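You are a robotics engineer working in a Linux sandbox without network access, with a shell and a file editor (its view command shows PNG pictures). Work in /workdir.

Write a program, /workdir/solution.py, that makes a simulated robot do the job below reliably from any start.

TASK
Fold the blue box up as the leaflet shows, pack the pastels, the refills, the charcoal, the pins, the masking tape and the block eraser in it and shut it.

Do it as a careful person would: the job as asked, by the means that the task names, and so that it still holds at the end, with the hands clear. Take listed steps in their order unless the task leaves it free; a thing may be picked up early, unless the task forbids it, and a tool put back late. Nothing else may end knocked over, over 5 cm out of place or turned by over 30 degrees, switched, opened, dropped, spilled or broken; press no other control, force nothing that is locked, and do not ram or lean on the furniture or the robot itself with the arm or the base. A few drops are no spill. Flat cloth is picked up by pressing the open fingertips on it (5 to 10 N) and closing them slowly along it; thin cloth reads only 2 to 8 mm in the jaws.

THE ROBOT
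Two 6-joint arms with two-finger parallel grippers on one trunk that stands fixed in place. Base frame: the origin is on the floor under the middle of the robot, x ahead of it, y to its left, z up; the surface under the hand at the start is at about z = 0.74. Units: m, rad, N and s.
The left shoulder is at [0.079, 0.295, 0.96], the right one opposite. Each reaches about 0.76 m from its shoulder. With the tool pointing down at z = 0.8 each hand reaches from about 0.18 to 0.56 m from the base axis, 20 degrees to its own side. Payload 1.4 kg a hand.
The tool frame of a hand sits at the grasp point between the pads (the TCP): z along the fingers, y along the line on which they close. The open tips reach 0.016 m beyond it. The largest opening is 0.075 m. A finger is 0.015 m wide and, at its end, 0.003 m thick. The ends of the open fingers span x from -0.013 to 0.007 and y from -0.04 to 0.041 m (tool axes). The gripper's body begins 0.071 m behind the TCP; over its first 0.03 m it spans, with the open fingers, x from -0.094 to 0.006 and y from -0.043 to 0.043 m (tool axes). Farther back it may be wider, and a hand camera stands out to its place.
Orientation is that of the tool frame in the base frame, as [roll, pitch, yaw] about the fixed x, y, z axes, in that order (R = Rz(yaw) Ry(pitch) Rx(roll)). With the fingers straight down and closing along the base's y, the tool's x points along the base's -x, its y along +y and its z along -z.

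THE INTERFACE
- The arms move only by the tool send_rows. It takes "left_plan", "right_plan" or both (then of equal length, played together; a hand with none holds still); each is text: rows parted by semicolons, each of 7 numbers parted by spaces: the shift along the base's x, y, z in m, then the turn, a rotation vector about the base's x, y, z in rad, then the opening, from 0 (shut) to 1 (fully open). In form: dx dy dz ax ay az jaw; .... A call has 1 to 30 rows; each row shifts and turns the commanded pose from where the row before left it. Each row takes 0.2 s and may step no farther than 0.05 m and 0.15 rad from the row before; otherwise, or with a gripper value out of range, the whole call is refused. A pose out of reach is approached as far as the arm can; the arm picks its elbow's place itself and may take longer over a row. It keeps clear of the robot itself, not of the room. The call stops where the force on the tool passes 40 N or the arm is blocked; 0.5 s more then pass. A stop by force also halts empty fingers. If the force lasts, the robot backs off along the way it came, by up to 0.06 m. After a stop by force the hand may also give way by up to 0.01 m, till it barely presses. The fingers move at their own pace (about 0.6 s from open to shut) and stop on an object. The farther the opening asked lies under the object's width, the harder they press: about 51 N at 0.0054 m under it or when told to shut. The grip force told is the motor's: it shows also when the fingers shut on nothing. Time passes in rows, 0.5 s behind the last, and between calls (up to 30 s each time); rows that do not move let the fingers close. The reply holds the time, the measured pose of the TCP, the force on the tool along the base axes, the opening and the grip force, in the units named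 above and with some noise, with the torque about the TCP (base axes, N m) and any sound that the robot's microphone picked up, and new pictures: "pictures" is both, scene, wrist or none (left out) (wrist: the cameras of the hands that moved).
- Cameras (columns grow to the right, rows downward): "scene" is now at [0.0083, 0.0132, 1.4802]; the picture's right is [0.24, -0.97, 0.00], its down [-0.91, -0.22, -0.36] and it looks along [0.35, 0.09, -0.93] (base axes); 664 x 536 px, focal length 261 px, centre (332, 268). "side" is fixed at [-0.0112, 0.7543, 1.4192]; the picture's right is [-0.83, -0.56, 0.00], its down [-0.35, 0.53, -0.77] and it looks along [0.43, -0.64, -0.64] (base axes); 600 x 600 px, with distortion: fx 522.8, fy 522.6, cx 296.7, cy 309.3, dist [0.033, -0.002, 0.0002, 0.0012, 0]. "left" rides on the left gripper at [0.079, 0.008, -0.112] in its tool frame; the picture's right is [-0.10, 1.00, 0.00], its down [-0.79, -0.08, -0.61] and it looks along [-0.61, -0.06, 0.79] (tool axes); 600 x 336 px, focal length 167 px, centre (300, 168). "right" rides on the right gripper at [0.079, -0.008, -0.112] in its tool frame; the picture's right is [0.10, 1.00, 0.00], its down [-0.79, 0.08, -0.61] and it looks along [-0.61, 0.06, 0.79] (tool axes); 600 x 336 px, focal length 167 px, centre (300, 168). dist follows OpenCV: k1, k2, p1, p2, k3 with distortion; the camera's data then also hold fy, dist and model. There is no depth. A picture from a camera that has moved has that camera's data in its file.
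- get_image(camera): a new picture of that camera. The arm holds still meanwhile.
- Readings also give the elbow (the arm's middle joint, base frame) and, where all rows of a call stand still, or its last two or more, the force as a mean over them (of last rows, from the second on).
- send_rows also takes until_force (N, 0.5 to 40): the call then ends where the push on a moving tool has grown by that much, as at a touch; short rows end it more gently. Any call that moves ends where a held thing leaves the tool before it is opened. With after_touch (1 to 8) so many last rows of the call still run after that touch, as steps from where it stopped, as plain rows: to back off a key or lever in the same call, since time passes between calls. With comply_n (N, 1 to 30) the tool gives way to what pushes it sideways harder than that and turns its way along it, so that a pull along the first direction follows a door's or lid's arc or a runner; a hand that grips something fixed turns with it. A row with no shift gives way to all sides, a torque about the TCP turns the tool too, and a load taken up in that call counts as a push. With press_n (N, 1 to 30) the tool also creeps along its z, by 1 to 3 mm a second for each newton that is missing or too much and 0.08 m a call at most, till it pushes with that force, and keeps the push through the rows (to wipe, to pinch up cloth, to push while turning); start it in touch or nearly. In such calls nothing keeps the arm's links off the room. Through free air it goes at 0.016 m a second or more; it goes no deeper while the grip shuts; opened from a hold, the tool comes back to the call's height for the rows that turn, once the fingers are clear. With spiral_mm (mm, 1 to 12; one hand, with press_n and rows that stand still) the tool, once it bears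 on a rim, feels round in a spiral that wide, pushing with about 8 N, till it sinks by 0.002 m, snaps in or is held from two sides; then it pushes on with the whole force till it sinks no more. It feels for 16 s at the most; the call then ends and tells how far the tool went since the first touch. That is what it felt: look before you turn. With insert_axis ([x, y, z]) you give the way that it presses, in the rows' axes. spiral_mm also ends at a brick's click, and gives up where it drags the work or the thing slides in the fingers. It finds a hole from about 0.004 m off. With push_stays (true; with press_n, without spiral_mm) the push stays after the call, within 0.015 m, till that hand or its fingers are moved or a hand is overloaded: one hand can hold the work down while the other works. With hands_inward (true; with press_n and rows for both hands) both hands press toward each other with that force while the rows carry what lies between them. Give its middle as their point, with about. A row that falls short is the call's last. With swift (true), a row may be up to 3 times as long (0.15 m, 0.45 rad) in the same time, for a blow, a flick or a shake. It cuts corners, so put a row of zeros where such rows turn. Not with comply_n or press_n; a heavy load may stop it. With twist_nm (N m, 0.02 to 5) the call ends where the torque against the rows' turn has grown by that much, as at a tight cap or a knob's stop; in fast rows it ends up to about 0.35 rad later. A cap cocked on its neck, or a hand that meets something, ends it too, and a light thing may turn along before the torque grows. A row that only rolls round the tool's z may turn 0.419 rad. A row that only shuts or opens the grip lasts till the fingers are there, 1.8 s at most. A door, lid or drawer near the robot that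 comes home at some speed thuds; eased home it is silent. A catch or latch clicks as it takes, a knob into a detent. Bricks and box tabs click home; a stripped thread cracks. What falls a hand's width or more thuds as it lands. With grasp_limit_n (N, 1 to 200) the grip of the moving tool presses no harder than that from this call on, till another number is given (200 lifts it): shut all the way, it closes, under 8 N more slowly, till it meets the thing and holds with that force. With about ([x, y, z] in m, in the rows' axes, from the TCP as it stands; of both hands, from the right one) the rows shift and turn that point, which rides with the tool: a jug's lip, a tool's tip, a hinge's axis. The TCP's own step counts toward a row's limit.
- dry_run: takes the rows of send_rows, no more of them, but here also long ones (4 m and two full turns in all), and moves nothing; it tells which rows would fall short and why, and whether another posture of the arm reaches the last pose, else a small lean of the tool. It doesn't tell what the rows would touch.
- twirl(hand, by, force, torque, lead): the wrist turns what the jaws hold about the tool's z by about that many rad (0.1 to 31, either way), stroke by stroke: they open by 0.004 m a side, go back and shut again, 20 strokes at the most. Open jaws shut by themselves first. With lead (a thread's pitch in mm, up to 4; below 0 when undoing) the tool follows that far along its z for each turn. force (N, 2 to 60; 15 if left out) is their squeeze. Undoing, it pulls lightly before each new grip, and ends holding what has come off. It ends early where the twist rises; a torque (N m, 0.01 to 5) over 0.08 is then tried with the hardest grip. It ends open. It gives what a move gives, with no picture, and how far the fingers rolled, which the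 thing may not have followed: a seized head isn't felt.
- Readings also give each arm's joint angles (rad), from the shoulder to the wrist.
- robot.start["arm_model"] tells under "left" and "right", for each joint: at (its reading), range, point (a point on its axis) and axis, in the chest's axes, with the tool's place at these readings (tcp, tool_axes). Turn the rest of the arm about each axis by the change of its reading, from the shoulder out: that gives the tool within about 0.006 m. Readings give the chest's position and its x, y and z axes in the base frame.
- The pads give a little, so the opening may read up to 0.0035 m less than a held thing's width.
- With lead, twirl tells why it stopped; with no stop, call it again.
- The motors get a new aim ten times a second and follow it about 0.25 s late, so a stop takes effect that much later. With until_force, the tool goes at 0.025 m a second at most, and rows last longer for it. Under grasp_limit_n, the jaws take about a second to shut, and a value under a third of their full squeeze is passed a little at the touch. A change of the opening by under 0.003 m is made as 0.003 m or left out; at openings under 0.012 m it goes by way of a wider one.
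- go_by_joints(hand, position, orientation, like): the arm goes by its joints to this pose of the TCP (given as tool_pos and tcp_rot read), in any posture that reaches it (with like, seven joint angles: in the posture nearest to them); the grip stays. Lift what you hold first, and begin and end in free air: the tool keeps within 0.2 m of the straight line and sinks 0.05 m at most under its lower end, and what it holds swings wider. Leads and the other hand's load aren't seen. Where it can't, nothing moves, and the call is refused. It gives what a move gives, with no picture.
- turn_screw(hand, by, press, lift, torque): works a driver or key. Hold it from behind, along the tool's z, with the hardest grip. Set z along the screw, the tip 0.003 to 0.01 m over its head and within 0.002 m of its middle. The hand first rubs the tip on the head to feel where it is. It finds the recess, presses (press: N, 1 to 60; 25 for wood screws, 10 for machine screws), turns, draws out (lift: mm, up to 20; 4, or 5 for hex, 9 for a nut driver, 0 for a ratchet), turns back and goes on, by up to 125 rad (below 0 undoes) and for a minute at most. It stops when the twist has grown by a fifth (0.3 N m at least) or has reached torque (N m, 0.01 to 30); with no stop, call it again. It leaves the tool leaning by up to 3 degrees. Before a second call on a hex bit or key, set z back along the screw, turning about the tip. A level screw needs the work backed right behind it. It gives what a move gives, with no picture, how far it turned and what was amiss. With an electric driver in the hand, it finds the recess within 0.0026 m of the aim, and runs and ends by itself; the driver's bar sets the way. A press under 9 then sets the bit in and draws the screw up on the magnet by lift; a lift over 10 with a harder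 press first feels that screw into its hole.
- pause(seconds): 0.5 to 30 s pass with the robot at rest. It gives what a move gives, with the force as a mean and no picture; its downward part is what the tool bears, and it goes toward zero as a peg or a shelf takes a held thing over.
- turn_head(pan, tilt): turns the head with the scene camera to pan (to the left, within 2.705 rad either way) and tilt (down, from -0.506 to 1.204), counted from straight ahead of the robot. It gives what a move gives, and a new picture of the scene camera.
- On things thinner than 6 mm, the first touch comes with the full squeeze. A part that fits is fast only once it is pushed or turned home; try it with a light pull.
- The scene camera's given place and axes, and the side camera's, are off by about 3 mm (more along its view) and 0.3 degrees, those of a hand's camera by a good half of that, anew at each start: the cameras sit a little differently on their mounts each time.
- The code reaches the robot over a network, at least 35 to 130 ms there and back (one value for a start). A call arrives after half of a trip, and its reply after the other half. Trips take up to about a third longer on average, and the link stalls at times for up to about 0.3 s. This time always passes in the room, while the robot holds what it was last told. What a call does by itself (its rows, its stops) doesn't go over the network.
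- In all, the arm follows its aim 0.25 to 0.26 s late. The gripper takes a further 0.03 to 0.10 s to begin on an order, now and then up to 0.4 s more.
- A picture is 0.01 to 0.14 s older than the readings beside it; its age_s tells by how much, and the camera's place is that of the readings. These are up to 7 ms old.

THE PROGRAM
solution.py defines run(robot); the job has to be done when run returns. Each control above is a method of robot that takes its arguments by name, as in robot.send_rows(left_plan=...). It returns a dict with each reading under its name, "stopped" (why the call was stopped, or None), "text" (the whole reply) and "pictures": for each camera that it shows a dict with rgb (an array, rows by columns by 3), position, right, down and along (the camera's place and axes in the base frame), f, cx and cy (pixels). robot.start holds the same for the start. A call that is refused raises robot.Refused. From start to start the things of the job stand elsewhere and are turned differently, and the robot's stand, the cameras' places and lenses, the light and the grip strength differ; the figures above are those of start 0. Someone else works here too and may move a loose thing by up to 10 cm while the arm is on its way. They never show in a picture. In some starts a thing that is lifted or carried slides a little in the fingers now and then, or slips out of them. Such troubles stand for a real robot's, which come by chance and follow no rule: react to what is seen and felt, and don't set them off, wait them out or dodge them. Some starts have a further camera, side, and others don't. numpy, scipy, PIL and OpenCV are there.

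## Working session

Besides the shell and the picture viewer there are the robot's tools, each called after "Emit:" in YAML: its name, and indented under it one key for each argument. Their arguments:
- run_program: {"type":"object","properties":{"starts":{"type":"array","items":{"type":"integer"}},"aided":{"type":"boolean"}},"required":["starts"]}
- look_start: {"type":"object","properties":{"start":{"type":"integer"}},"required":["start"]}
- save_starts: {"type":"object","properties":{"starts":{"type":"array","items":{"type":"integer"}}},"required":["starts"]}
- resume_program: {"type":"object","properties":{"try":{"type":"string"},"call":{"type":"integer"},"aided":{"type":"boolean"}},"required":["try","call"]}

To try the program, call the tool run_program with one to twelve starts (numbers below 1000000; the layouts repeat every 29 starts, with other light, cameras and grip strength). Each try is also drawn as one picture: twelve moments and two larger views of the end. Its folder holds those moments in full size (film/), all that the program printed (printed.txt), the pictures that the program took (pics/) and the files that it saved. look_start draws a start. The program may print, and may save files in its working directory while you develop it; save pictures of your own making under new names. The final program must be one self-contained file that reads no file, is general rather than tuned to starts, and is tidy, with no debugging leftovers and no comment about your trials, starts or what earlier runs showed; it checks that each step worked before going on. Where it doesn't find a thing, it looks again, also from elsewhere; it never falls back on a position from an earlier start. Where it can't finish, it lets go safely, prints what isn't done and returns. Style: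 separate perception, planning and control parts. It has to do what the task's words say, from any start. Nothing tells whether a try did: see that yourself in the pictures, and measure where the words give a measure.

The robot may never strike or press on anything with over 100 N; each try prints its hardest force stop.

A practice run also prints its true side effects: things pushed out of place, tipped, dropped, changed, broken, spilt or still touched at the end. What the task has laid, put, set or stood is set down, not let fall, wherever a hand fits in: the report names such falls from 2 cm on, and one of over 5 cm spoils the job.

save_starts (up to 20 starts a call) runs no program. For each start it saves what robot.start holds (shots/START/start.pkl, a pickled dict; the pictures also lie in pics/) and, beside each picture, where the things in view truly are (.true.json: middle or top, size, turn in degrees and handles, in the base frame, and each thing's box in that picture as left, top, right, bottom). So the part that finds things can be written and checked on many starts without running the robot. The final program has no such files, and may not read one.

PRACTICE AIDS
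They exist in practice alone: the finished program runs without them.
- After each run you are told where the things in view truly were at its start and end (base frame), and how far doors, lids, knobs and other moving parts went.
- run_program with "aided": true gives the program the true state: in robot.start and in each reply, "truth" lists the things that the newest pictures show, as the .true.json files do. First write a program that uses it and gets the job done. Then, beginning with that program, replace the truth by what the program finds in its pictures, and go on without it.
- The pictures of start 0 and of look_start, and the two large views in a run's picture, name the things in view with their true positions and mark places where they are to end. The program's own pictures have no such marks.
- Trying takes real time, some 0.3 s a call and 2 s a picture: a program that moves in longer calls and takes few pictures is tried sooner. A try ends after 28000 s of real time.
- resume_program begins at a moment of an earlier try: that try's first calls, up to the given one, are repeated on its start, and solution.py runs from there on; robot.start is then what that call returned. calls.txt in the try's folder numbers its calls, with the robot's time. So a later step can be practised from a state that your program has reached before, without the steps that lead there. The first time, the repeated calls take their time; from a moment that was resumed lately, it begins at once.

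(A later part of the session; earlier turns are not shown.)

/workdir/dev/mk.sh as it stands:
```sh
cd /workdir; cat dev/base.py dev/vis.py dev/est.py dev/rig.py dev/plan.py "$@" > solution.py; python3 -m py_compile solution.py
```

```bash
cd /workdir; cat src/f_control* src/g_workcell*
```

```text
# ======================================================================================
# Control
# ======================================================================================

class Trouble(Exception):
    """An attempt that has to be broken off."""


class Slipped(Trouble):
    """What the fingers held has left them."""


class Arm:
    """Turns wanted joint angles and loads into rows, allowing for friction, sag and softness."""
    PLAY = np.array([1, 4, 1, 9, 8.5, 9]) / 1000                # rad that friction holds back
    STIFFNESS = np.array([200, 350, 250, 19, 10.5, 9]) * 1000   # N mm per rad

    def __init__(self, hand, chain, reply):
        self.hand, self.chain, self.sag = hand, chain, np.zeros(6)
        self.read(reply)
        self.opening = min(self.gap, OPEN)
        self.anchor()

    def read(self, reply):
        roll, pitch, yaw = np.array(reply[self.hand + "_tcp_rot"]) / DEG
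        pose = frame(about(Z, yaw) @ about(Y, pitch) @ about(X, roll),
                     1000 * np.array(reply[self.hand + "_tool_pos"]))
        self.angles = self.chain.solve(pose, np.array(reply[self.hand + "_joint angles"])[JOINTS])[0]
        self.gap = 1000 * reply[self.hand + "_finger_gap"]

    def anchor(self, commanded=None):
        """Go on from where the arm is; a stop has made that its commanded pose."""
        self.wanted = self.expected = self.aimed = self.angles
        self.adrift = commanded is not None     # the commanded pose is only a guess
        self.commanded = commanded if self.adrift else self.chain.forward(self.angles)[0]
        self.goal, self.wrench = None, np.zeros(6)

    def take_back(self, rows, remark):
        """The call ended in the first of these rows; the remark tells by how much that fell short."""
        short, pose = re.search(r"short by ([\d.]+) m and ([\d.]+) rad", remark), self.commanded
        size = length(rows[0][:3]) + 0.2 * length(rows[0][3:6]) + 1e-9
        share = min((float(short[1]) + 0.2 * float(short[2])) / size, 1) if short else 0
        for row in [share * rows[0], *rows[1:]][::-1]:
            pose = twisted(-np.r_[1000 * row[:3], row[3:6]], pose[:3, 3]) @ pose
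        self.anchor(pose)

    def learn_sag(self, trust):
        """For an arm at rest in free air.  Part of each miss is chance."""
        self.sag = self.sag + trust * (self.expected - self.angles)
        self.expected = self.angles

    def row(self, angles, opening, wrench):
        lead = angles - self.expected
        self.aimed = np.where(abs(lead) > 3e-4,
                              angles + self.sag + self.PLAY * np.clip(lead / 0.0015, -1, 1), self.aimed)
        self.expected = np.clip(self.expected, self.aimed - self.sag - self.PLAY,
                                self.aimed - self.sag + self.PLAY)
        loaded = self.aimed + self.chain.jacobian(angles)[1].T @ wrench / self.STIFFNESS
        command = self.chain.forward(np.clip(loaded, self.chain.low + 0.002, self.chain.high - 0.002))[0]
        step = difference(command, self.commanded)
        self.wanted, self.commanded, self.opening, self.wrench = angles, command, opening, wrench
        return np.r_[step[:3] / 1000, step[3:], np.clip(opening / OPEN, 0, 1)]


class Rig:
    """Moves the hands to where they should truly be.  All waypoints are in the base frame."""

    def __init__(self, robot):
        self.robot = robot
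        self.belief = Belief({hand: Chain(robot.start, hand) for hand in HANDS})
        self.arms = {hand: Arm(hand, self.belief.chains[hand], robot.start) for hand in HANDS}
        self.clicks = 0

    def call(self, control, **arguments):
        try:
            reply = getattr(self.robot, control)(**arguments)
        except self.robot.Refused as refusal:
            raise Trouble(f"{control} was refused: {refusal}") from None
        if "left_tool_pos" in reply:
            for arm in self.arms.values():
                arm.read(reply)
        self.clicks += str(reply.get("heard", "")).count("click")
        return reply

    def postures(self):
        return {hand: (arm.angles, arm.gap) for hand, arm in self.arms.items()}

    def tool(self, hand):
        return self.belief.tool_pose(hand, self.arms[hand].angles)

    def aim(self, hand):
        arm = self.arms[hand]
        return self.belief.tool_pose(hand, arm.wanted) if arm.goal is None else arm.goal

    def here(self, hand):
        return Waypoint(self.aim(hand), self.arms[hand].opening)

    def readings_for(self, hand, pose, near=None):
        if near is None:
            near = self.belief.true_chain(hand).solve(pose)[0]
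        angles, miss = self.belief.readings_for(hand, pose, near)
        if miss > 6:
            raise Trouble(f"out of the {hand} hand's reach")
        return angles

    def move(self, paths, step=35, turn=0.11, dwell=0, sudden=False, **options):
        """Straight from waypoint to waypoint.  Sudden: the fingers get their opening at once."""
        tracks = {hand: [] for hand in paths}
        last = {hand: (self.aim(hand), self.arms[hand].opening, self.arms[hand].wrench) for hand in paths}
        for stage in zip(*paths.values()):
            count = 1
            for hand, end in zip(paths, stage):
                way = difference(end.pose, last[hand][0])
                count = max(count, int(np.ceil(max(length(way[:3]) / step, length(way[3:]) / turn,
                                                   length(end.force - last[hand][2][:3]) / 8) - 1e-6)))
            for hand, end in zip(paths, stage):
                pose, gap, wrench = last[hand]
                gap = end.gap if sudden else gap
                for share in np.arange(1, count + 1) / count:
                    near = tracks[hand][-1][0] if tracks[hand] else self.arms[hand].wanted
                    tracks[hand].append((self.readings_for(hand, blend(pose, end.pose, share), near),
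                                         gap + share * (end.gap - gap), wrench + share * (end.wrench - wrench)))
                last[hand] = (end.pose, end.gap, end.wrench)
        self._play(tracks, dwell, **options)
        for hand in paths:
            self.arms[hand].goal = last[hand][0]

    def swing(self, routes, goals, **options):
        """From node to node of each route by the joints, through free air."""
        tracks = {}
        for hand, nodes in routes.items():
            legs = zip([self.arms[hand].wanted] + nodes, nodes)
            tracks[hand] = [(angles, goals[hand].gap, np.zeros(6)) for a, b in legs
                            for angles in np.linspace(a, b, int(abs(b - a).max() / 0.09) + 2)[1:]]
        count = max(map(len, tracks.values()))
        self._play({hand: track + track[-1:] * (count - len(track)) for hand, track in tracks.items()},
                   2, **options)
        for hand in routes:
            if self.arms[hand].adrift:
                self._realign(hand)
            self.arms[hand].goal = goals[hand].pose
            self.arms[hand].learn_sag(0.6)

    def _realign(self, hand):
        """Make the guessed commanded pose the true one; for a hand in free air."""
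        arm = self.arms[hand]
        turn = arm.commanded[:3, :3]
        orientation = np.arctan2(turn[2, 1], turn[2, 2]), -np.arcsin(turn[2, 0]), np.arctan2(turn[1, 0], turn[0, 0])
        with suppress(Trouble):
            self.call("go_by_joints", hand=hand, position=(arm.commanded[:3, 3] / 1000).tolist(),
                      orientation=np.array(orientation).tolist(), like=np.insert(arm.angles, 2, 0).tolist())
            arm.adrift = False

    def settle(self, hand):
        """Nudge a hand in free air if it is not where it should be."""
        for _ in range(2):
            self.arms[hand].learn_sag(0.5)
            if length(apply(self.tool(hand), TIP) - apply(self.aim(hand), TIP)) <= 2:
                break
            self.move({hand: [self.here(hand)]}, dwell=1)

    def _play(self, tracks, dwell, carrying=False, **options):
        stages = list(zip(*tracks.values()))
        stages += stages[-1:] * dwell
        while stages:
            rows, owners = [], []
            for index, stage in enumerate(stages):
                steps = np.array([self.arms[hand].row(*point) for hand, point in zip(tracks, stage)])
                parts = int(max(length(steps[:, :3]).max() / 0.0495, length(steps[:, 3:6]).max() / 0.149)) + 1
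                steps[:, :6] /= parts
                rows += [steps] * parts
                owners += [index] * parts
            done = self._send(list(tracks), rows, carrying, options)
            stages = stages[owners[done] + 1:] if done < len(rows) else []

    def _send(self, hands, rows, carrying, options):
        """The number of rows that ran.  Card that springs out of the fingers is no trouble."""
        for first in range(0, len(rows), 30):
            plans = {hand + "_plan": "; ".join(" ".join(f"{value:.5f}" for value in row[k])
                                               for row in rows[first:first + 30])
                     for k, hand in enumerate(hands)}
            reply = self.call("send_rows", **plans, **options)
            remarks = {hand: str(reply[key]) for hand in hands for key in reply
                       if key.startswith(hand + " hand out of reach")}
            reason = reply["stopped"] or "; ".join(remarks.values())
            if not reason:
                continue
            row = re.search(r"row (\d+)", reason)
            last = min(first + int(row[1]) - 1, len(rows) - 1) if row else first
            for k, hand in enumerate(hands):
                if reply["stopped"]:
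                    self.arms[hand].anchor()
                else:
                    self.arms[hand].take_back([row[k] for row in rows[last:]], remarks.get(hand, ""))
            if "left the tool" not in reason:
                raise Trouble(reason)
            if carrying:
                raise Slipped(reason)
            return last
        return len(rows)

class Lost(Trouble):
    """The box is not where it was last seen."""


class Unfinished(Exception):
    """The job cannot go on."""


class Workcell:
    """Ties looking, planning and moving together.  Its waypoints are in the box frame."""

    def __init__(self, robot):
        self.rig = Rig(robot)
        self.belief = self.rig.belief
        self.ground = None
        self.hand_cameras = {}      # in the tool frame, each with its pixels that the fingers leave free
        self.holds = {}             # the waypoint with which a hand holds the box
        self.loose = {}             # where the items outside the box were last seen, in the base frame
        self.packed = {}            # and those inside, in the box frame
        self.first_sight = {}       # of each item: the picture, and its spot there
        self.setbacks = 0           # how many attempts in a row were broken off

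    @property
    def box(self):
        return self.belief.box

    @property
    def planner(self):
        return Planner(self.belief, self.ground)

    def tool(self, hand):
        return invert(self.box.pose) @ self.rig.tool(hand)

    @property
    def spots(self):
        return {**{item: invert(self.box.pose) @ spot for item, spot in self.loose.items()}, **self.packed}

    # ---- moving

    def go(self, hand, *waypoints, **options):
        """A hand that holds the box meanwhile leans against what the other one pushes."""
        paths = {hand: [waypoint.on(self.box) for waypoint in waypoints]}
        for holder, hold in self.holds.items():
            paths.setdefault(holder, [
                hold._replace(pose=self.rig.aim(holder), force=hold.force - waypoint.force * [0.8, 0.8, 0])
                for waypoint in paths[hand]])
        self.rig.move(paths, **options)

    def go_both(self, pairs, **options):
        self.rig.move({hand: [waypoint.on(self.box) for waypoint in path]
                       for hand, path in zip(HANDS, zip(*pairs))}, **options)

    def place(self, hand, *waypoints, **options):
        """Go through free air and come to rest right on the last waypoint."""
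        self.go(hand, *waypoints, dwell=1, **options)
        self.rig.settle(hand)

    def touch(self, hand, waypoint):
        """Feel for the surface under a waypoint, which tells how high the fingertips truly are."""
        arm, height = self.rig.arms[hand], TABLE + apply(waypoint.pose, waypoint.at)[2]
        for _ in range(3):
            self.go(hand, waypoint.shifted(z=-5), step=5, dwell=1)
            short = apply(self.rig.tool(hand), waypoint.at)[2] - (height - 5)
            self.belief.absorb_touch(hand, arm.angles, waypoint.at, height - 0.25 * max(short, 0))
            arm.goal = None
            if short > 2:
                break

    def shut(self, hand, waypoint, force):
        """The gap at which the fingers come to rest."""
        arm = self.rig.arms[hand]
        self.go(hand, waypoint, sudden=True, dwell=4, grasp_limit_n=force)
        before = np.inf
        while 12 < arm.gap < before - 0.7:
            before = arm.gap
            self.go(hand, waypoint, dwell=1)
        return arm.gap

    def sink(self, hand, waypoint):
        """Press down toward a waypoint, never aiming far below where the tool has got to."""
        for _ in range(6):
            above = self.tool(hand)[2, 3] - waypoint.pose[2, 3]
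            self.go(hand, waypoint._replace(pose=waypoint.shifted(z=max(above - 3, 0)).pose), dwell=1)
            if above < 3:
                break

    def release(self, hand, waypoint, *onward):
        least = min(self.rig.arms[hand].gap + 7, OPEN)
        self.go(hand, *(w.opened(max(w.gap, least)) for w in (waypoint,) * 3 + onward),
                sudden=True, grasp_limit_n=200)

    def travel(self, goals, **options):
        """To these waypoints, given in the base frame, by the joints."""
        self.rig.swing({hand: self.planner.route(hand, self.rig.postures(),
                                                 self.rig.readings_for(hand, goal.pose), goal.gap)
                        for hand, goal in goals.items()}, goals, **options)

    def park(self, *hands):
        for hand in hands:
            if length(difference(self.rig.tool(hand), PARKED[hand].pose)[:3]) > 40:
                self.travel({hand: PARKED[hand]})

    def approach(self, hand, waypoint, **options):
        """Bring a hand near its work and see from there how the box lies."""
        if OTHER[hand] not in self.holds:
            self.park(OTHER[hand])
        self.travel({hand: waypoint.on(self.box)}, **options)
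        self.look(hand)

    def hold(self, hand, waypoint):
        self.go(hand, waypoint, step=4)
        self.holds[hand] = waypoint.on(self.box)

    def hold_down(self, hand, waypoint):
        self.approach(hand, waypoint.shifted(z=HOVER))
        self.place(hand, waypoint.shifted(z=22), waypoint.shifted(z=7), step=25)
        self.touch(hand, waypoint)
        self.hold(hand, waypoint)

    def unhold(self):
        for hand in list(self.holds):
            self.park(OTHER[hand])
            del self.holds[hand]
            here = self.rig.here(hand)
            here = here.opened(here.gap or 35)
            self.rig.move({hand: [here] * 3 + [here.shifted(z=8), here.shifted(z=HOVER - 7)]},
                          sudden=True, grasp_limit_n=200)

    def let_go(self):
        """Loosen the fingers and draw the hands out, wherever they are; apart, if they block each other."""
        holders, self.holds = self.holds, {}
        self.setbacks += 1
        for aside in (0, 20, 35, 50):
            for hand in sorted(HANDS, key=lambda hand: hand in holders):
                here = self.rig.here(hand).opened(min(self.rig.arms[hand].gap + 18, OPEN))
                if here.pose[2, 3] < TABLE + 220:
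                    out = here.shifted(*(aside * SIDE[hand] * Y - (40 - aside / 2) * here.pose[:3, 2]))
                    with suppress(Trouble):
                        self.rig.move({hand: [here] * 3 + [out, out.shifted(z=40 + aside / 2)]},
                                      step=20, sudden=True, grasp_limit_n=200)
                        self.park(hand)

    # ---- looking

    def view(self, name):
        picture = self.rig.call("get_image", camera=name)["pictures"][name]
        return View(name, picture, self.belief, self.rig.postures())

    def observe(self, views, **options):
        fit = observe_box(self.belief, views, **options)
        for arm in self.rig.arms.values():
            arm.goal = None
        return fit

    def look(self, hand, spread=3, **options):
        views = [self.view(hand)]
        self.belief.loosen(spread)
        if self.observe(views, **options).refuted:
            self.belief.loosen(12)
            if self.observe(views, reaches=(28, 16, 8, 3)).refuted:
                raise Lost("the box is not where it was")
        return views[0]

    def head_views(self):
        self.park(*HANDS)
        for pan in (0, 0.4, -0.4):
            self.rig.call("turn_head", pan=pan, tilt=1.1)
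            yield self.view("scene")

    def hand_views(self, *places):
        for place in places:
            for hand, waypoint in self.planner.overlooks(*place):
                self.park(OTHER[hand])
                self.travel({hand: waypoint})
                yield self.view(hand)

    def find_box(self, ranges=None, swing=30):
        """Search the whole table with the head camera.  Creases with a range may be at any angle in it."""
        ranges = ranges or {}
        grid = itertools.product(*(np.linspace(low, high, 4 if len(ranges) < 3 else 2)
                                   for low, high, _ in ranges.values()))
        shapes = [self.box] + [self.box.folded(dict(zip(ranges, angles))) for angles in grid if angles]
        for view in self.head_views():
            box = locate_box(view, shapes, self.box.yaw + np.arange(-swing, swing + 1, 3))
            if box:
                self.belief.expect_place((box.x, box.y, box.yaw), 8)
                self.belief.expect_angles({name: box.angles[name] for name in ranges}, 8)
                self.observe([view], ranges=ranges)
                return view
        raise Unfinished("the box is nowhere to be seen")

    def measure(self, ranges):
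        """Find the angles of some creases, and the place of the box, with the hands off it.

        A lone angle that comes as a surprise has to show from a second place.
        """
        expected = self.box.angles
        for search in (False, True):
            if search:
                self.find_box(ranges)
            views, support = [], 0
            for _, hand, waypoint in self.planner.lookouts(ranges, self.hand_cameras):
                self.park(OTHER[hand])
                self.travel({hand: waypoint})
                views.append(self.view(hand))
                self.belief.loosen(5)
                fit = self.observe(views, ranges=ranges)
                angles = self.box.angles
                surprise = len(views) == len(ranges) == 1 and not search and any(
                    angles[name] > expected[name] + 35 for name in ranges)
                beyond = any(angles[name] > high + 9 for name, (_, high, _) in ranges.items())
                support = 0 if surprise or beyond else fit.support()
                if support > 0.78 and all(fit.support(name) > 0.55 for name in ranges):
                    return
                if fit.refuted and not search:      # no hand goes near a box whose shape is unknown
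                    break
            if support > 0.6:
                return

    def look_at_pads(self):
        """See from the head how the box lies between the pads, which it may have pushed."""
        view = next(self.head_views())
        self.belief.loosen(3)
        self.observe([view])
        self.ground = follow_pads(view, self.box, self.ground)

    def note(self, item, spot):
        self.loose.pop(item, None)
        self.packed.pop(item, None)
        if spot is not None and is_inside(invert(self.box.pose) @ spot):
            self.packed[item] = invert(self.box.pose) @ spot
        elif spot is not None:
            self.loose[item] = spot

    def is_credible(self, view, item, spot):
        """A look-alike that lay there all along is not the item."""
        earlier, first = self.first_sight.get(item, (view, spot))
        return length(spot[:2, 3] - first[:2, 3]) < 20 or has_changed(view, earlier, spot)

    def find_items(self, wanted):
        """Search the table and the box, from the head and then from the hands, till the wanted item shows."""
        places = (self.box.x, self.box.y), (400, 300), (400, -300)
        for view in itertools.chain(self.head_views(), self.hand_views(*places)):
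            for item in ITEMS:
                if item == wanted or item not in self.spots and view.name == "scene":
                    spot = locate_item(view, item, self.ground, credible=partial(self.is_credible, view, item))
                    self.note(item, spot)
                    if spot is not None:
                        self.first_sight.setdefault(item, (view, spot))
            if wanted in self.spots:
                return True
        return False

    def look_inside(self):
        """Note which items have moved in the box, and tell which don't show there."""
        items, known = ITEMS, dict(self.packed)
        for view in self.hand_views((self.box.x, self.box.y)):
            self.belief.loosen(3)
            self.observe([view])
            items = [item for item in items if not self.see_item(view, item, known.get(item, item.home))]
            if not items:
                break
        for item, spot in known.items():        # an item lies between two sightings that agree
            if item in self.packed and max(offset(item, spot, self.packed[item])) < 9:
                self.packed[item] = frame(spot[:3, :3], (spot + self.packed[item])[:3, 3] / 2)
        return items

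    def see_item(self, view, item, expected):
        """Whether an item shows where it is expected, or else in the box; its spot is noted."""
        def credible(spot):
            spot = invert(self.box.pose) @ spot
            return offset(item, spot, expected)[0] < 25 or is_inside(spot) and all(
                offset(item, spot, taken)[0] > 12 for other, taken in self.packed.items() if other != item)

        spot = locate_item(view, item, self.ground, self.box.pose @ expected, credible)
        if spot is not None:
            self.note(item, spot)
        return spot is not None

    def get_ready(self):
        """Find the blank and the free table, and learn how the hands lie off their readings."""
        self.rig.swing({hand: [self.rig.readings_for(hand, PARKED[hand].pose)] for hand in HANDS}, PARKED)
        self.belief.expect_place((450, -50, 0), 100)
        self.ground = survey_ground(self.find_box(swing=75), self.box)
        for number, (u, v, height, tilt, turn) in enumerate(
                [(-20, 132, 120, 15, 0), (-60, 108, 80, 30, 40), (10, 144, 70, 20, -35)]):
            goals = {}
            for hand in HANDS:
                point = apply(self.box.pose, [u, 40 + v * SIDE[hand], height])
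                aimed = hand_at(point, self.belief.chains[hand].bearing(point), tilt).pose
                spun = twisted(np.r_[ZERO, aimed[:3, 2] * turn * SIDE[hand] * DEG], point) @ aimed
                goals[hand] = Waypoint(spun, OPEN)
            self.rig.swing({hand: [self.rig.readings_for(hand, goals[hand].pose)] for hand in HANDS}, goals)
            views = [self.view(hand) for hand in HANDS]
            for view in views:
                angles = self.rig.arms[view.name].angles
                observe_fingers(self.belief, view, angles)
                mount = invert(self.belief.chains[view.name].forward(angles)[0]) @ view.told.pose
                self.hand_cameras.setdefault(view.name, (replace(view.told, pose=mount), view.free))
            self.observe(views, reaches=(8, 4) if number else (25, 15, 8, 4))
```

```bash
cd /workdir; cat d2/tr.sh; cat d2/mk.sh; W=220 bash d2/tr.sh 138_start242 715 745 '.' | head -90
```

```text
# tr.sh run from to [grep]
awk -v a=$2 -v b=$3 '{n=substr($1,2)+0} n>=a&&n<=b' /workdir/runs/$1/trace.txt | sed 's/  */ /g; s/_strip//; s/pinch_up/pi/; s/measure:[0-9]*/meas/; s/\.0\b//g' | grep -E "${4:-.}" | cut -c1-${W:-210}
# mk.sh ["python settings"] : development build;  mk.sh final : the program itself
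cd /workdir; python3 - "$1" <<'P'
import glob,sys
s='\n\n\n'.join(open(f).read().strip('\n') for f in sorted(glob.glob('src/[a-z]_*.py')))+'\n'
if sys.argv[1]!='final': s+=open('d2/hooks.py').read()+sys.argv[1]+'\n'
open('solution.py','w').write(s); compile(s,'solution.py','exec')
P
#716 see meas l 284/298 box 342,-63,-6 (err -6.5,1.1,0.2) bac=39/41 lid=3/0 s0.99 s0.99
#716 => @697 push_lid_up () box 342,-63,-6 (err -6.5,1.1,0.2) bac=39/41 lid=3/0
#716 STEP 23 shut the lid
#716 LidClose room 20 hand=left cost=0 tilt=0 
#719 see hold_front_wall:2836 r 195/199 box 343,-64,-6 (err -5.3,-0.3,0.3) !top=98/85 !nfe=82/90 !ffe=84/90 
#724 see close_lid:2868 l 97/99 box 342,-66,-6 (err -6.2,-1.5,0.3) !top=98/85 !inn=91/96 !nfe=82/90 !ffe=84/90 
#732 see close_lid:2876 r 191/242 box 344,-65,-6 (err -5.4,3.8,-0.1) !top=99/83 !inn=90/96 lid=66/63 s0.66
#741 see meas r 82/100 box 344,-67,-5 (err -5.9,4.2,0.6) !top=98/83 !inn=91/96 bac=29 lid=65/42 !nfe=82/90 !ffe=84/90 s1.00 s1.00
#741 => @716 close_lid () box 344,-67,-5 (err -5.9,4.2,0.6) !top=98/83 !inn=91/96 bac=29 lid=65/42 !nfe=82/90 !ffe=84/90
#741 LidClose room 20 hand=left cost=0 tilt=0 
#743 see hold_front_wall:2836 r 118/127 box 344,-71,-6 (err -6.5,-0,0.1) !top=99/83 !inn=90/96 !nfe=83/90 !ffe=83/90 
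```

```bash
cd /workdir; W=230 bash d2/tr.sh 138_start242 280 800 'STEP|=>|rouble|heard|click|STOP|stop' | head -70
```

```text
#284 => @261 pi ('inner',) box 388,-26,-5 (err -4.3,0.7,0.3) inn=10/12
#298 => @287 pi ('inner',) box 397,-9,-7 (err -5,2.2,0.1) inn=17/21
#324 STOP crack:2776 stopped in row 18 (right hand): the held thing left the tool; the commanded pose is now the measured
#336 => @298 crack () box 385,-30,8 (err -5.1,0.5,0.2) fro=33/33 top=72/45 inn=2/33 !nea=89/83
#358 STOP tuck:2815 stopped in row 4 (right hand): the held thing left the tool; the commanded pose is now the measured 
#388 => @336 tuck () box 388,-30,9 (err -4.1,0.8,0.5) fro=90/90 top=96/71 inn=80/107 !nfe=83/90 !ffe=83/90
#395 HEARD click, click
#400 => @388 press_home (-67, 24, 58) box 388,-30,8 (err -4,0.5,0.3) fro=90/89 !nfe=85/90 !ffe=84/90
#400 STEP 9 fold the lid flap
#412 => @400 pi ('flap',) box 385,-38,8 (err -8.3,4.7,0.4) fla=17/17
#432 => @412 sweep_over ('flap', 136, 0) box 386,-42,9 (err -7.3,0.9,0.6) fla=74/74
#432 STEP 10 fold the near lid wing
#454 => @432 pi ('near wing',) box 378,-60,-8 (err -7.6,3.2,-0.1) nw=8/8
#468 => @457 pi ('near wing',) box 381,-61,-9 (err -7.8,2.7,0) nw=25/24
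#491 => @468 sweep_over ('near wing', 152, 5) box 383,-61,-9 (err -6.3,3,-0.2) nw=88/88
#491 STEP 11 fold the far lid wing
#501 STOP pi:2703 stopped in row 10 (left hand): the force on the tool passed its limit at 52 N (the readings are from
#501 TROUBLE Trouble stopped in row 10 (left hand): the force on the tool passed its limit at 52 N (t
#505 => @491 pi ('far wing',) box 361,-62,-7 (err -6.2,2,-0) fw=14/14
#522 => @508 pi ('far wing',) box 344,-60,-7 (err -6.3,0.5,0.1) fw=24/25
#546 => @522 sweep_over ('far wing', 152, 5) box 345,-59,-6 (err -5.5,2.5,0.5) fw=91/89
#546 STEP 12 keep the items within reach
#549 STEP 13 pack the pastels
#569 => @551 stow pastels +3-3 y0
#569 STEP 14 pack the refills
#588 => @572 stow refills +2+1 y0
#588 STEP 15 pack the charcoal
#609 => @591 stow charcoal +5-1 y0
#609 STEP 16 pack the pins
#627 => @612 stow pins -7+0 y0
#627 STEP 17 pack the masking tape
#647 => @630 stow masking tape -2-1 y0
#647 STEP 18 pack the block eraser
#666 => @650 stow block eraser +1+1 y2
#666 STEP 19 check the near lid wing
#669 => @666 <lambda> () box 344,-58,-6 (err -5.8,2.6,0.7) nw=89/88
#669 STEP 20 check the far lid wing
#671 => @669 <lambda> () box 344,-59,-7 (err -5.6,2.4,0.5) fw=90/89
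#671 STEP 21 check the contents
#673 STEP 22 raise the back wall
#676 => @673 <lambda> () box 345,-59,-6 (err -4.5,1.9,0.9) !top=93/88 nbe=90/90
#678 => @676 <lambda> () box 346,-62,-6 (err -3.8,-1.2,0.7) !top=93/88 fbe=88/89
#697 => @678 lift_lid () box 341,-60,-6 (err -7.7,1.4,0.1) bac=13/14 lid=1/-0
#716 => @697 push_lid_up () box 342,-63,-6 (err -6.5,1.1,0.2) bac=39/41 lid=3/0
#716 STEP 23 shut the lid
#741 => @716 close_lid () box 344,-67,-5 (err -5.9,4.2,0.6) !top=98/83 !inn=91/96 bac=29 lid=65/42 !nfe=82/90 !ffe=84/90
#776 => @741 close_lid () box 309,-123,10 (err -6,-1,0.4) bac=53/50 lid=38/42 !fla=79/72
```

```bash
cd /workdir; grep -n "class LidClose" -A95 src/e_planning.py; cat d2/hooks.py | head -120
```

```text
457:class LidClose(LidWay):
458-    """The left hand spans lid and back wall; the right one holds against it, then guides the flap."""
459-    ROLL, AJAR = 66, 68
460-
461-    def spanning(self, back, lid, push=0, slant=0, off=12, out=0, brace=0):
462-        """The leading finger on the lid, the trailing one so far off the back wall."""
463-        lid = max(lid, self.lid)
464-        point = lid_point(back, lid, np.interp(lid, [30, 60], [48, 56]), out=CARD / 2 + out)
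465-        trail = np.array([75.5 + off, 32]) - point
466-        if back < 90:
467-            gap, roll = min(OPEN, (point[1] - 36) / 0.92), self.ROLL
468-        elif length(trail) < OPEN:
469-            gap, roll = length(trail), min(self.ROLL, -heading(trail))
470-        else:
471-            gap, roll = OPEN, min(self.ROLL, np.arccos(min(trail[0] / OPEN, 1)) / DEG)
472-        force = np.r_[0, push * direction(90 + back + lid + slant)] - brace * Y
473-        at = [0, -gap / 2 - np.interp(back + lid + roll, [170, 185], [3, 0]), TIP[2]]
474-        return hand_at(np.r_[self.MIDDLE, point], 0, self.tilt, -roll, gap, force, at)
475-
476-    def backstop(self, roll, push, off=0):
477-        return hand_at([self.MIDDLE, -75.5 - off, 30 + roll / 7], 0, self.tilt, roll, 30, push * Y,
478-                       [TIP[0], -15, TIP[2]])
479-
480-    def pointing(self, point, force=(0, 0)):
481-        return hand_at(np.r_[self.MIDDLE, point], 0, self.tilt, self.ROLL, 0, np.r_[0, force])
482-
483-    def on_flap(self, lid, flap, push, down, out=2):
484-        return self.pointing(lid_point(90, lid, self.LID, flap, down, out), push * direction(180 + lid + flap))
485-
486-    def start(self):
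487-        return self.spanning(self.back, self.lid, out=15).shifted(0, 60, 40)
488-
489-    def raising(self):
490-        """(left, right) waypoints till the lid leans over the box."""
491-        backs = np.linspace(min(self.back, 85), 90, 6)
492-        return [(self.spanning(back, 0, (back - backs[0]) / 20), self.holding(force=(hold, -8)))
493-                for back, hold in zip(backs, (0, 0, 0, 1, 1, 2))] + [
494-            (self.spanning(90, lid, push), self.holding(force=(hold, -8)))
495-            for lid, push, hold in ((12, 4, 3), (22, 6, 4), (30, 6.5, 4))]
496-
497-    def handing_over(self):
498-        return [(self.spanning(90, 30, 6.5), self.holding(force=(4, 0)))] + [
499-            (self.spanning(90, lid, 6.5), self.backstop(roll, 4))
500-            for lid, roll in ((30, 10), (33, 25), (36, 40), (38, 55))]
501-
502-    def lowering(self):
503-        return [(self.spanning(90, lid, push, slant, off), self.backstop(55, hold))
504-                for lid, push, slant, off, hold in ((45, 6.5, 3, 10, 3), (52, 6, 6, 7, 2),
505-                                                    (60, 5, 8, 6, 1.5), (self.AJAR, 4.5, 10, 5, 1))]
506-
507-    def withdrawing(self):
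508-        return [self.backstop(55, 0, 6), self.backstop(55, 0, 35), self.pointing((-120, 86))]
509-
510-    def ready(self):
511-        return self.spanning(90, self.AJAR, 4.5, 10, 1), self.on_flap(self.AJAR, self.flap, 0, 24, 15)
512-
513-    def tucking(self):
514-        stages = [(self.AJAR, push, flap, bend, down) for push, flap, bend, down in zip(
515-            (4, 3, 3, 3.5), np.linspace(self.flap, 110, 4), (0, 1.5, 3.5, 5.5), (28, 26, 24, 22))]
516-        stages += [(72, 5, 108, 5.5, 21), (77, 5, 106, 6, 18)]
517-        return [(self.spanning(90, lid, push, 10, 1, brace=0.88 * bend), self.on_flap(lid, flap, bend, down))
518-                for lid, push, flap, bend, down in stages]
519-
520-    def pressing(self):
521-        return [(self.spanning(90, 81, 5, 5, 1, brace=4), self.on_flap(81, 100, 5, 12)),
522-                (self.spanning(90, 84, 5, 0, 1), self.pointing((-85, 62))),
523-                (self.spanning(90, 90, 9, 0, 1), self.pointing((-95, 70)))]
524-
525-    def _pairs(self):
526-        return ([(self.start(), self.holding(HOVER + 12, 35))] + self.raising()[::4] + self.handing_over()[2::2]
527-                + [(self.lowering()[-1][0], right) for right in self.withdrawing()]
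528-                + self.tucking()[3::2] + self.pressing()[::2])
529-
530-    def keys(self):
531-        return [left for left, _ in self._pairs()]
532-
533-    def partner_keys(self):
534-        return [right for _, right in self._pairs()]
535-
536-
537-@dataclass
538-class Grasp(Way):
539-    """Takes an item from above.  Spare: by how much the fingers open wider than it."""
540-    item: Item
541-    spot: np.ndarray
542-    turn: float
543-    tilt: float
544-    roll: float
545-    spare: float
546-    MIDDLE = (-1.5, 0, 12)
547-    TILTS = (-20, -10, 0, 10, 20, 28, 35, 42, 48)   # leaning farther, the hand camera would meet the table
548-
549-    @property
550-    def width(self):
551-        return self.item.size[0 if self.turn % 180 else 1]
552-


# ---- development hooks
import pickle as _pk, time as _tm, traceback as _tb
_TN={'near':'left side','far':'right side','front':'front wall','top':'wall top','inner':'inner wall','back':'back wall','lid':'lid','flap':'lid flap'}
for _n,_m in(('near','left'),('far','right')): _TN.update({_n+' front ear':_m+' front ear',_n+' back ear':_m+' back ear',_n+' wing':_m+' lid wing'})
_S=dict(n=0,t=0,truth={},log=[],seen={},line=[],cell=None)
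def _ab(n): return ''.join(w[0] for w in n.split()) if ' ' in n else n[:3]
def _say(*a):
    with open('trace.txt','a') as f: print('#%d'%_S['n'],*a,file=f)
_call=Rig.call
def call(s,control,**a):
    r=_call(s,control,**a); _S['n']+=1; _S['t']=r.get('time_s',_S['t']); _S['F']={h:r[h+'_ft_force'] for h in HANDS} if 'left_ft_force' in r else _S.get('F')
    if 'left_grip_force' in r: _S['G']={h:r[h+'_grip_force'] for h in HANDS}
    if r.get('truth'): _S['truth']={t['name']:t for t in r['truth']}
    if control=='send_rows' and _S.get('F') and max(np.linalg.norm(f) for f in _S['F'].values())>33: _say('FORCE',_where(),_S['F'])
    if r.get('heard'): _say('HEARD',r['heard'])
    if r.get('stopped'): _say('STOP',_where(),r['stopped'][:100])
    if any('out of reach' in k for k in r): _say('SHORT',_where(),[(k,r[k]) for k in r if 'out of reach' in k],len(str(a.get('left_plan') or a.get('right_plan')).split(';')),'rows; apart %.0f'%apart(*(arm_balls(s.belief.chains[h],*s.postures()[h]) for h in HANDS)),[s.arms[h].angles.round(3).tolist() for h in HANDS])
    return r
Rig.call=call
def _where():
    fr=[f for f in _tb.extract_stack() if f.name in _SK]; return '%s:%d'%(fr[-1].name,fr[-1].lineno) if fr else ''
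_SK='push_pad look_at_pads drag slide pinch_up sweep_over turn_ear crack_strip tuck_strip press_home hold_front_wall lift_lid push_lid_up close_lid prepare measure get_ready let_go unhold fetch stow pack find_items come_over set_down look_inside hand_views head_views'.split()
def _tru(n): return _S['truth'].get('blue box '+_TN[n],{}).get('now')
def _cmp(cell,names):
    b=cell.box; t=_S['truth'].get('blue box'); o='box %.0f,%.0f,%.0f'%(b.x,b.y,b.yaw)
    if t: o+=' (err %.1f,%.1f,%.1f%s)'%(b.x-t['centre'][0]*1e3,b.y-t['centre'][1]*1e3,wrap(b.yaw-t['yaw'],180),' tilt %d'%t['tilt'] if t.get('tilt') else '')
    for n in CREASES:
        x=_tru(n)
        if n in names or x is not None and abs(x-b.angles[n])>5: o+=' %s%s=%.0f'%('' if n in names else '!',_ab(n),b.angles[n])+('' if x is None else '/%.0f'%x)
    return o
_view=Workcell.view
def view(s,name):
    pic=s.rig.call('get_image',camera=name)['pictures'][name]; v=View(name,pic,s.belief,s.rig.postures()); v.rec=dict(name=name,pic=pic,post=s.rig.postures(),n=_S['n'],truth=_S['truth'],tag=_where(),mean=s.belief.mean.copy()); _S['log'].append(v.rec); return v
Workcell.view=view
_obs=Workcell.observe
def observe(s,views,**o):
    pre=(s.belief.mean.copy(),s.belief.cover.astype(np.float64)); fit=_obs(s,views,**o); R=o.get('ranges') or {}
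    views[-1].rec.update(pre=pre,opts=o,count=len(views),fit=fit.values,post_mean=s.belief.mean.copy())
    _say('  see',_where(),'+'.join(v.name[0] for v in views),'%d/%d'%(fit.found.sum(),len(fit.found)),_cmp(s,R),' '.join('s%.2f'%fit.support(n) for n in R)); return fit
Workcell.observe=observe
_arr=Planner.arrange
def arrange(s,ways,*a,**k):
    p=_arr(s,ways,*a,**k); w=p.way
    _say(type(ways[0]).__name__,getattr(ways[0],'name',''),'room %.0f'%p.room,w and ' '.join('%s=%s'%(k,v if k=='hand' else round(float(v))) for k,v in vars(w).items() if k in('hand','offset','sense','tilt','first','roll','peak','turn','cost')),w and hasattr(w,'grasp') and 'grasp %.0f t%.0f r%.0f s%.0f'%(w.grasp.turn,w.grasp.tilt,w.grasp.roll,w.grasp.spare) or '','' if not p.hold else 'hold %.0f,%.0f'%tuple(apply(p.hold.pose,TIP_CORNER)[:2]),'' if not p.grip else '-> %.0f,%.0f,%.0f by %s'%(p.box.x,p.box.y,p.box.yaw,type(p.grip).__name__)); return p
Planner.arrange=arrange
def _dump(o):
    if type(o).__name__ in('Workcell','Rig','Arm','Chain','Belief','Ground','Camera','Box'): return('@',type(o).__name__,_dump({k:({} if k=='first_sight' else v) for k,v in o.__dict__.items() if k!='robot'}))
    if type(o).__name__=='Waypoint': return('@w',tuple(o))
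    if isinstance(o,dict): return{('@i'+k.name if isinstance(k,Item) else k):_dump(v) for k,v in o.items()}
    if type(o) in(list,tuple): return type(o)(_dump(v) for v in o)
    return o
def _load(o):
    if isinstance(o,tuple) and o and isinstance(o[0],str) and o[0]=='@w': return Waypoint(*o[1])
    if isinstance(o,tuple) and o and isinstance(o[0],str) and o[0]=='@': x=object.__new__(globals()[o[1]]); x.__dict__.update(_load(o[2])); return x
    if isinstance(o,dict): return{({'@i'+i.name:i for i in ITEMS}.get(k,k)):_load(v) for k,v in o.items()}
    if type(o) in(list,tuple): return type(o)(_load(v) for v in o)
    return o
_STATES={}
def _mark(cell): _STATES[_S['n']]=_pk.dumps((_S['step'],_dump(cell)))
_att=attempt
def attempt(cell,ranges,skill,*a):
    _mark(cell); n0=_S['n']
    def wrapped(cell,*a):
        try: skill(cell,*a)
        except Trouble as e: _say('TROUBLE',type(e).__name__,str(e)[:80]); _S['line'].append('[%s %s]'%(type(e).__name__,str(e)[:60])); raise
    r=_att(cell,ranges,wrapped,*a)
    _say('=> @%d'%n0,skill.__name__,a,_cmp(cell,ranges))
    _S['line'].append(skill.__name__[:2]+':'+','.join('%.0f'%cell.box.angles[n]+('' if _tru(n) is None or abs(_tru(n)-cell.box.angles[n])<3 else '/%.0f'%_tru(n)) for n in ranges))
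    if AID: cell.belief.expect_angles({n:_tru(n) for n in CREASES if _tru(n) is not None and abs(_tru(n)-cell.box.angles[n])>4},1.5)
    return r
_go=Rig.move
def move(s,paths,**o):
    n=len(list(paths.values())[0])
    if FINE and n>FINE and _where().split(':')[0] in WATCH:
        for k in range(0,n,FINE): move(s,{h:p[k:k+FINE] for h,p in paths.items()},**{**o,'dwell':o.get('dwell',0)*(k+FINE>=n)})
        return
    try: _go(s,paths,**o)
    finally:
        w=_where(); cell=_S['cell']; F=_S['F']
        if w.split(':')[0] in WATCH:
            for cam in CAMS:
                cam={'w':list(paths)[0],'o':OTHER[list(paths)[0]]}.get(cam,cam); _S['log'].append(dict(name=cam,pic=s.call('get_image',camera=cam)['pictures'][cam],n=_S['n'],truth=_S['truth'],tag=w,watch=1))
            t=_S['truth']; b=t.get('blue box'); to=invert(cell.box.pose); out=''
            for h in paths:
                a=s.arms[h]; out+=' |%s '%h[0]+' '.join('%.0f,%.0f,%.1f'%tuple(apply(to@s.tool(h),[-1.5,k*a.gap/2,16.5])) for k in((1,-1) if a.gap>2 else (0,)))+' g%.1f G%.0f'%(a.gap,_S['G'][h])+' F%.0f,%.0f,%.0f'%tuple(F[h])
            if b: out+=' |box %.0f,%.0f,%.0f y%.0f t%.0f'%(*np.array(b['centre'])*1e3,b['yaw'],b.get('tilt',0))
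            ch={n:_tru(n) for n in CREASES if _tru(n) is not None and abs(_tru(n)-_S['seen'].get(n,0))>0.9}; _S['seen'].update(ch)
            for i in ITEMS:
                x=t.get(i.name); x=x and '%.0f,%.0f,%.0f y%.0f t%.0f'%(*np.array(x['centre'])*1e3,x['yaw'],x.get('tilt',0))
                if x and x!=_S['seen'].setdefault(i.name,x): _S['seen'][i.name]=x; out+=' %s %s'%(i.name[:3],x)
            _say('    ',w,out,' '.join('%s=%.0f'%(_ab(n),x) for n,x in ch.items()))
Rig.move=move
_ls=Arm.learn_sag
def learn_sag(s,t):
    _S.setdefault('sag',[]).append((s.hand,_S['n'],_where(),s.angles.copy(),s.commanded.copy(),s.expected.copy(),s.aimed.copy(),s.sag.copy(),s.wanted.copy(),s.wrench.copy())); _ls(s,t)
Arm.learn_sag=learn_sag
_lag=Sweep.lag
def lag(s,t,a):
    r=_lag(s,t,a)
    if r>4 or a==s.peak and _S.get('lagn')!=_S['n']: _say('  lag',s.name,'%.0f: %.1f'%(a,r)); _S['lagn']=_S['n']
    return r
Sweep.lag=lag
FINE=0; AID=False; WATCH=(); CAMS=('w',); RESUME=None; UNTIL=99; SKIP=()
def run(robot):
    global RESUME
    t0=_tm.process_time(); first=0
    if isinstance(RESUME,list):
        def _d(r):
            c=_load(_pk.loads(_pk.load(open('/workdir/runs/%s/states.pkl'%r[0],'rb'))[r[1]])[1])
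            return sum(abs(c.rig.arms[h].angles-np.array(robot.start[h+'_joint angles'])[JOINTS]).sum() for h in HANDS)
        RESUME=min(RESUME,key=_d)
    try:
        if RESUME:
            first,d=_pk.loads(_pk.load(open('/workdir/runs/%s/states.pkl'%RESUME[0],'rb'))[RESUME[1]]); cell=_S['cell']=_load(d); cell.rig.robot=robot; _S['n']=RESUME[1]
            for h in HANDS:
                a=cell.rig.arms[h]; a.chain=cell.belief.chains[h]; a.__dict__.setdefault('adrift',False)
                if a.commanded.shape==(6,): a.commanded=a.chain.forward(a.commanded)[0]
            cell.rig.belief=cell.belief; cell.__dict__.setdefault('loose',{}); cell.__dict__.setdefault('setbacks',0); cell.__dict__.setdefault('packed',{}); cell.__dict__.setdefault('first_sight',{})
```

```bash
cd /workdir; cat d2/wp.py; W=230 bash d2/tr.sh 138_start242 741 900 '.' | head -50; python3 d2/wp.py 138_start242 716 741 all
```

```text
# wp.py run from to [cam] [scale] : sheet of watched pictures
import sys,pickle,numpy as np,cv2
L=pickle.load(open('/workdir/runs/%s/log.pkl'%sys.argv[1],'rb')); a,b=int(sys.argv[2]),int(sys.argv[3]); cam=sys.argv[4] if len(sys.argv)>4 else ''
crop=eval(sys.argv[5]) if len(sys.argv)>5 else None; cols=int(sys.argv[6]) if len(sys.argv)>6 else 3
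ims=[]
for r in L:
    if a<=r['n']<=b and (cam in('','all') or r['name'][0]==cam[0] and (r['name']==cam or len(cam)==1)):
        im=np.ascontiguousarray(r['pic']['rgb'][...,::-1])
        if r['name'] in('left','right'): im=im[::-1,::-1]
        if crop: im=im[crop[1]:crop[3],crop[0]:crop[2]]
        im=cv2.resize(im,(1200//cols,int(1200//cols*im.shape[0]/im.shape[1])),interpolation=cv2.INTER_CUBIC); cv2.putText(im,'%d %s'%(r['n'],r['tag'][-12:]),(3,14),0,.45,(0,255,255),1); ims.append(im)
h=max(i.shape[0] for i in ims); ims=[np.pad(i,((0,h-i.shape[0]),(0,0),(0,0))) for i in ims]
while len(ims)%cols: ims.append(ims[0]*0)
cv2.imwrite('/workdir/tmp/w.png',np.vstack([np.hstack(ims[i:i+cols]) for i in range(0,len(ims),cols)])); print(len(ims))
#741 see meas r 82/100 box 344,-67,-5 (err -5.9,4.2,0.6) !top=98/83 !inn=91/96 bac=29 lid=65/42 !nfe=82/90 !ffe=84/90 s1.00 s1.00
#741 => @716 close_lid () box 344,-67,-5 (err -5.9,4.2,0.6) !top=98/83 !inn=91/96 bac=29 lid=65/42 !nfe=82/90 !ffe=84/90
#741 LidClose room 20 hand=left cost=0 tilt=0 
#743 see hold_front_wall:2836 r 118/127 box 344,-71,-6 (err -6.5,-0,0.1) !top=99/83 !inn=90/96 !nfe=83/90 !ffe=83/90 
#749 see close_lid:2868 l 112/113 box 346,-74,-5 (err -4.1,-2.4,1.5) !top=98/83 !inn=91/97 !nfe=82/90 !ffe=83/90 
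#758 see close_lid:2876 r 187/247 box 341,-70,-0 (err -5.4,4.2,-0.1) !top=99/84 lid=65/63 !fla=88/58 s0.58
#767 see meas r 76/118 box 341,-72,1 (err -5.1,5.3,0.7) !top=98/84 bac=30 lid=76/42 !nfe=83/90 !ffe=83/90 s0.00 s0.00
#770 see meas r+l 104/308 box 341,-72,1 (err 25.9,49.3,-9.3) bac=30/72 lid=12/58 !fla=88/72 s0.38 s0.40
#774 see meas s 281/325 box 312,-121,11 (err -3.4,0.6,0.7) !top=98/84 bac=51 lid=42 !nfe=82/90 !ffe=84/90 s0.94 s0.90
#776 see meas l 131/157 box 309,-123,10 (err -6,-1,0.4) bac=53/50 lid=38/42 !fla=79/72 s0.83 s0.83
#776 => @741 close_lid () box 309,-123,10 (err -6,-1,0.4) bac=53/50 lid=38/42 !fla=79/72
#776 LidClose room 20 hand=left cost=0 tilt=0 -> 375,-75,0 by WallGrip
#779 see slide:2658 r 134/139 box 312,-122,11 (err -3.2,0.3,0.7) !top=98/84 !nfe=81/90 !ffe=84/90 
#786 see slide:2666 r 149/155 box 373,-76,0 (err -6.6,0.5,0.1) !top=98/82 !nfe=81/90 !ffe=83/90 
#789 see look_at_pads:2544 s 355/376 box 375,-77,-0 (err -5.1,0.3,-0.1) !top=97/82 !nfe=81/90 !ffe=83/90 
#789 pads -4,+8,+0 -4,+8,+0 room 86 [('felt pad', [0.441, 0.4], -68), ('cork pad', [0.495, -0.307], -93)]
#789 LidClose room 20 hand=left cost=0 tilt=0 
#791 see hold_front_wall:2836 r 157/165 box 375,-77,0 (err -4.7,0.4,0) !top=97/82 !nfe=81/90 !ffe=83/90 
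#796 see close_lid:2868 l 188/188 box 373,-78,0 (err -6.7,0.4,0.1) !top=97/82 !inn=92/98 !nfe=81/90 !ffe=83/90 
#805 see close_lid:2876 r 185/226 box 372,-72,-1 (err -5.5,3.9,0.4) !top=97/81 !inn=92/98 lid=70/70 !fla=79/56 s0.75
#814 see meas r 76/117 box 374,-75,0 (err -5.6,3.3,0.1) !top=96/81 !inn=93/98 bac=30 lid=72/43 !nfe=81/90 !ffe=83/90 s0.00 s0.00
#817 see meas r+l 95/379 box 374,-75,0 (err 22.4,32.3,4.1) bac=100/80 lid=88/60 !fla=88/56 s0.19 s0.33
#820 see meas s 415/448 box 348,-106,-4 (err -5,1.5,-0.2) !top=96/81 !inn=93/98 bac=55 lid=37 !nfe=79/90 !ffe=84/90 s0.93 s0.92
#822 see meas l 153/158 box 349,-109,-1 (err -4.2,-2.3,3) bac=51/50 lid=40/43 !fla=64/56 s0.97 s0.98
#822 => @776 close_lid () box 349,-109,-1 (err -4.2,-2.3,3) bac=51/50 lid=40/43 !fla=64/56
#822 LidClose room 20 hand=left cost=0 tilt=0 
#825 see hold_front_wall:2836 r 147/153 box 349,-107,-4 (err -4,0.2,0.4) !top=96/81 !inn=93/98 !nfe=80/90 !ffe=83/90 
#830 see close_lid:2868 l 166/167 box 347,-109,-3 (err -4.6,-1.1,1.2) !top=96/81 !inn=93/99 !nfe=80/90 !ffe=82/90 
#838 see close_lid:2876 r 186/250 box 345,-102,-2 (err -4.5,2.8,-0.3) !top=96/80 !inn=93/99 lid=66/68 !fla=64/56 s0.61
#848 see meas r 72/97 box 347,-113,-1 (err -5.5,3.9,-0.2) !top=96/80 !inn=94/99 bac=29 lid=70/43 !nfe=81/90 s0.79 s0.79
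#851 see meas r+l 130/290 box 347,-113,-1 (err 20.5,44.9,-10.2) bac=95/71 lid=32/58 !fla=88/55 s0.49 s0.50
#854 see meas s 315/369 box 323,-158,8 (err -4.8,-0.5,0.5) !top=95/80 !inn=94/99 bac=49 lid=47 !fla=88/55 !nfe=81/90 !ffe=84/90 s0.91 s0.87
#856 see meas l 225/239 box 324,-156,10 (err -4.3,2.1,2.2) bac=59/51 lid=34/44 !fla=89/55 s0.93 s0.96
#856 => @822 close_lid () box 324,-156,10 (err -4.3,2.1,2.2) bac=59/51 lid=34/44 !fla=89/55
#856 LidClose room 20 hand=left cost=0 tilt=0 -> 375,-75,0 by WallGrip
#859 see slide:2658 r 140/145 box 324,-157,9 (err -3.8,1,0.9) !top=95/80 !inn=94/99 !nfe=80/90 !ffe=83/90 
#866 see slide:2666 r 171/189 box 375,-74,0 (err -5.6,1.9,0.3) !top=95/79 !inn=94/100 !lid=35/43 !nfe=79/90 !ffe=83/90 
#869 see look_at_pads:2544 s 362/404 box 377,-74,-0 (err -4.3,1.7,-0.2) !top=95/79 !inn=94/100 !nfe=78/90 !ffe=83/90 
#869 pads -4,+8,+0 -4,+4,+0 room 94 [('felt pad', [0.441, 0.4], -68), ('cork pad', [0.495, -0.307], -93)]
#869 LidClose room 20 hand=left cost=0 tilt=0 
#871 see hold_front_wall:2836 r 194/202 box 377,-75,-0 (err -3.8,1.1,-0.1) !top=95/79 !inn=95/100 !lid=38/43 !nfe=79/90 !ffe=83/90 
#878 see close_lid:2868 l 176/176 box 375,-76,0 (err -5.6,-0.9,0.1) !top=95/79 !inn=95/102 !nfe=79/90 !ffe=83/90 
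#887 see close_lid:2876 r 181/210 box 374,-70,-0 (err -5.4,2.8,-0.1) !top=94/78 !inn=94/101 lid=69/70 !fla=89/55 s0.90
#897 see meas r 89/106 box 377,-79,1 (err -5.6,4.1,-0.4) !top=94/78 !inn=95/101 bac=41 lid=63/43 !nfe=81/90 s1.00 s1.00
#897 => @856 close_lid () box 377,-79,1 (err -5.6,4.1,-0.4) !top=94/78 !inn=95/101 bac=41 lid=63/43 !nfe=81/90
6
```

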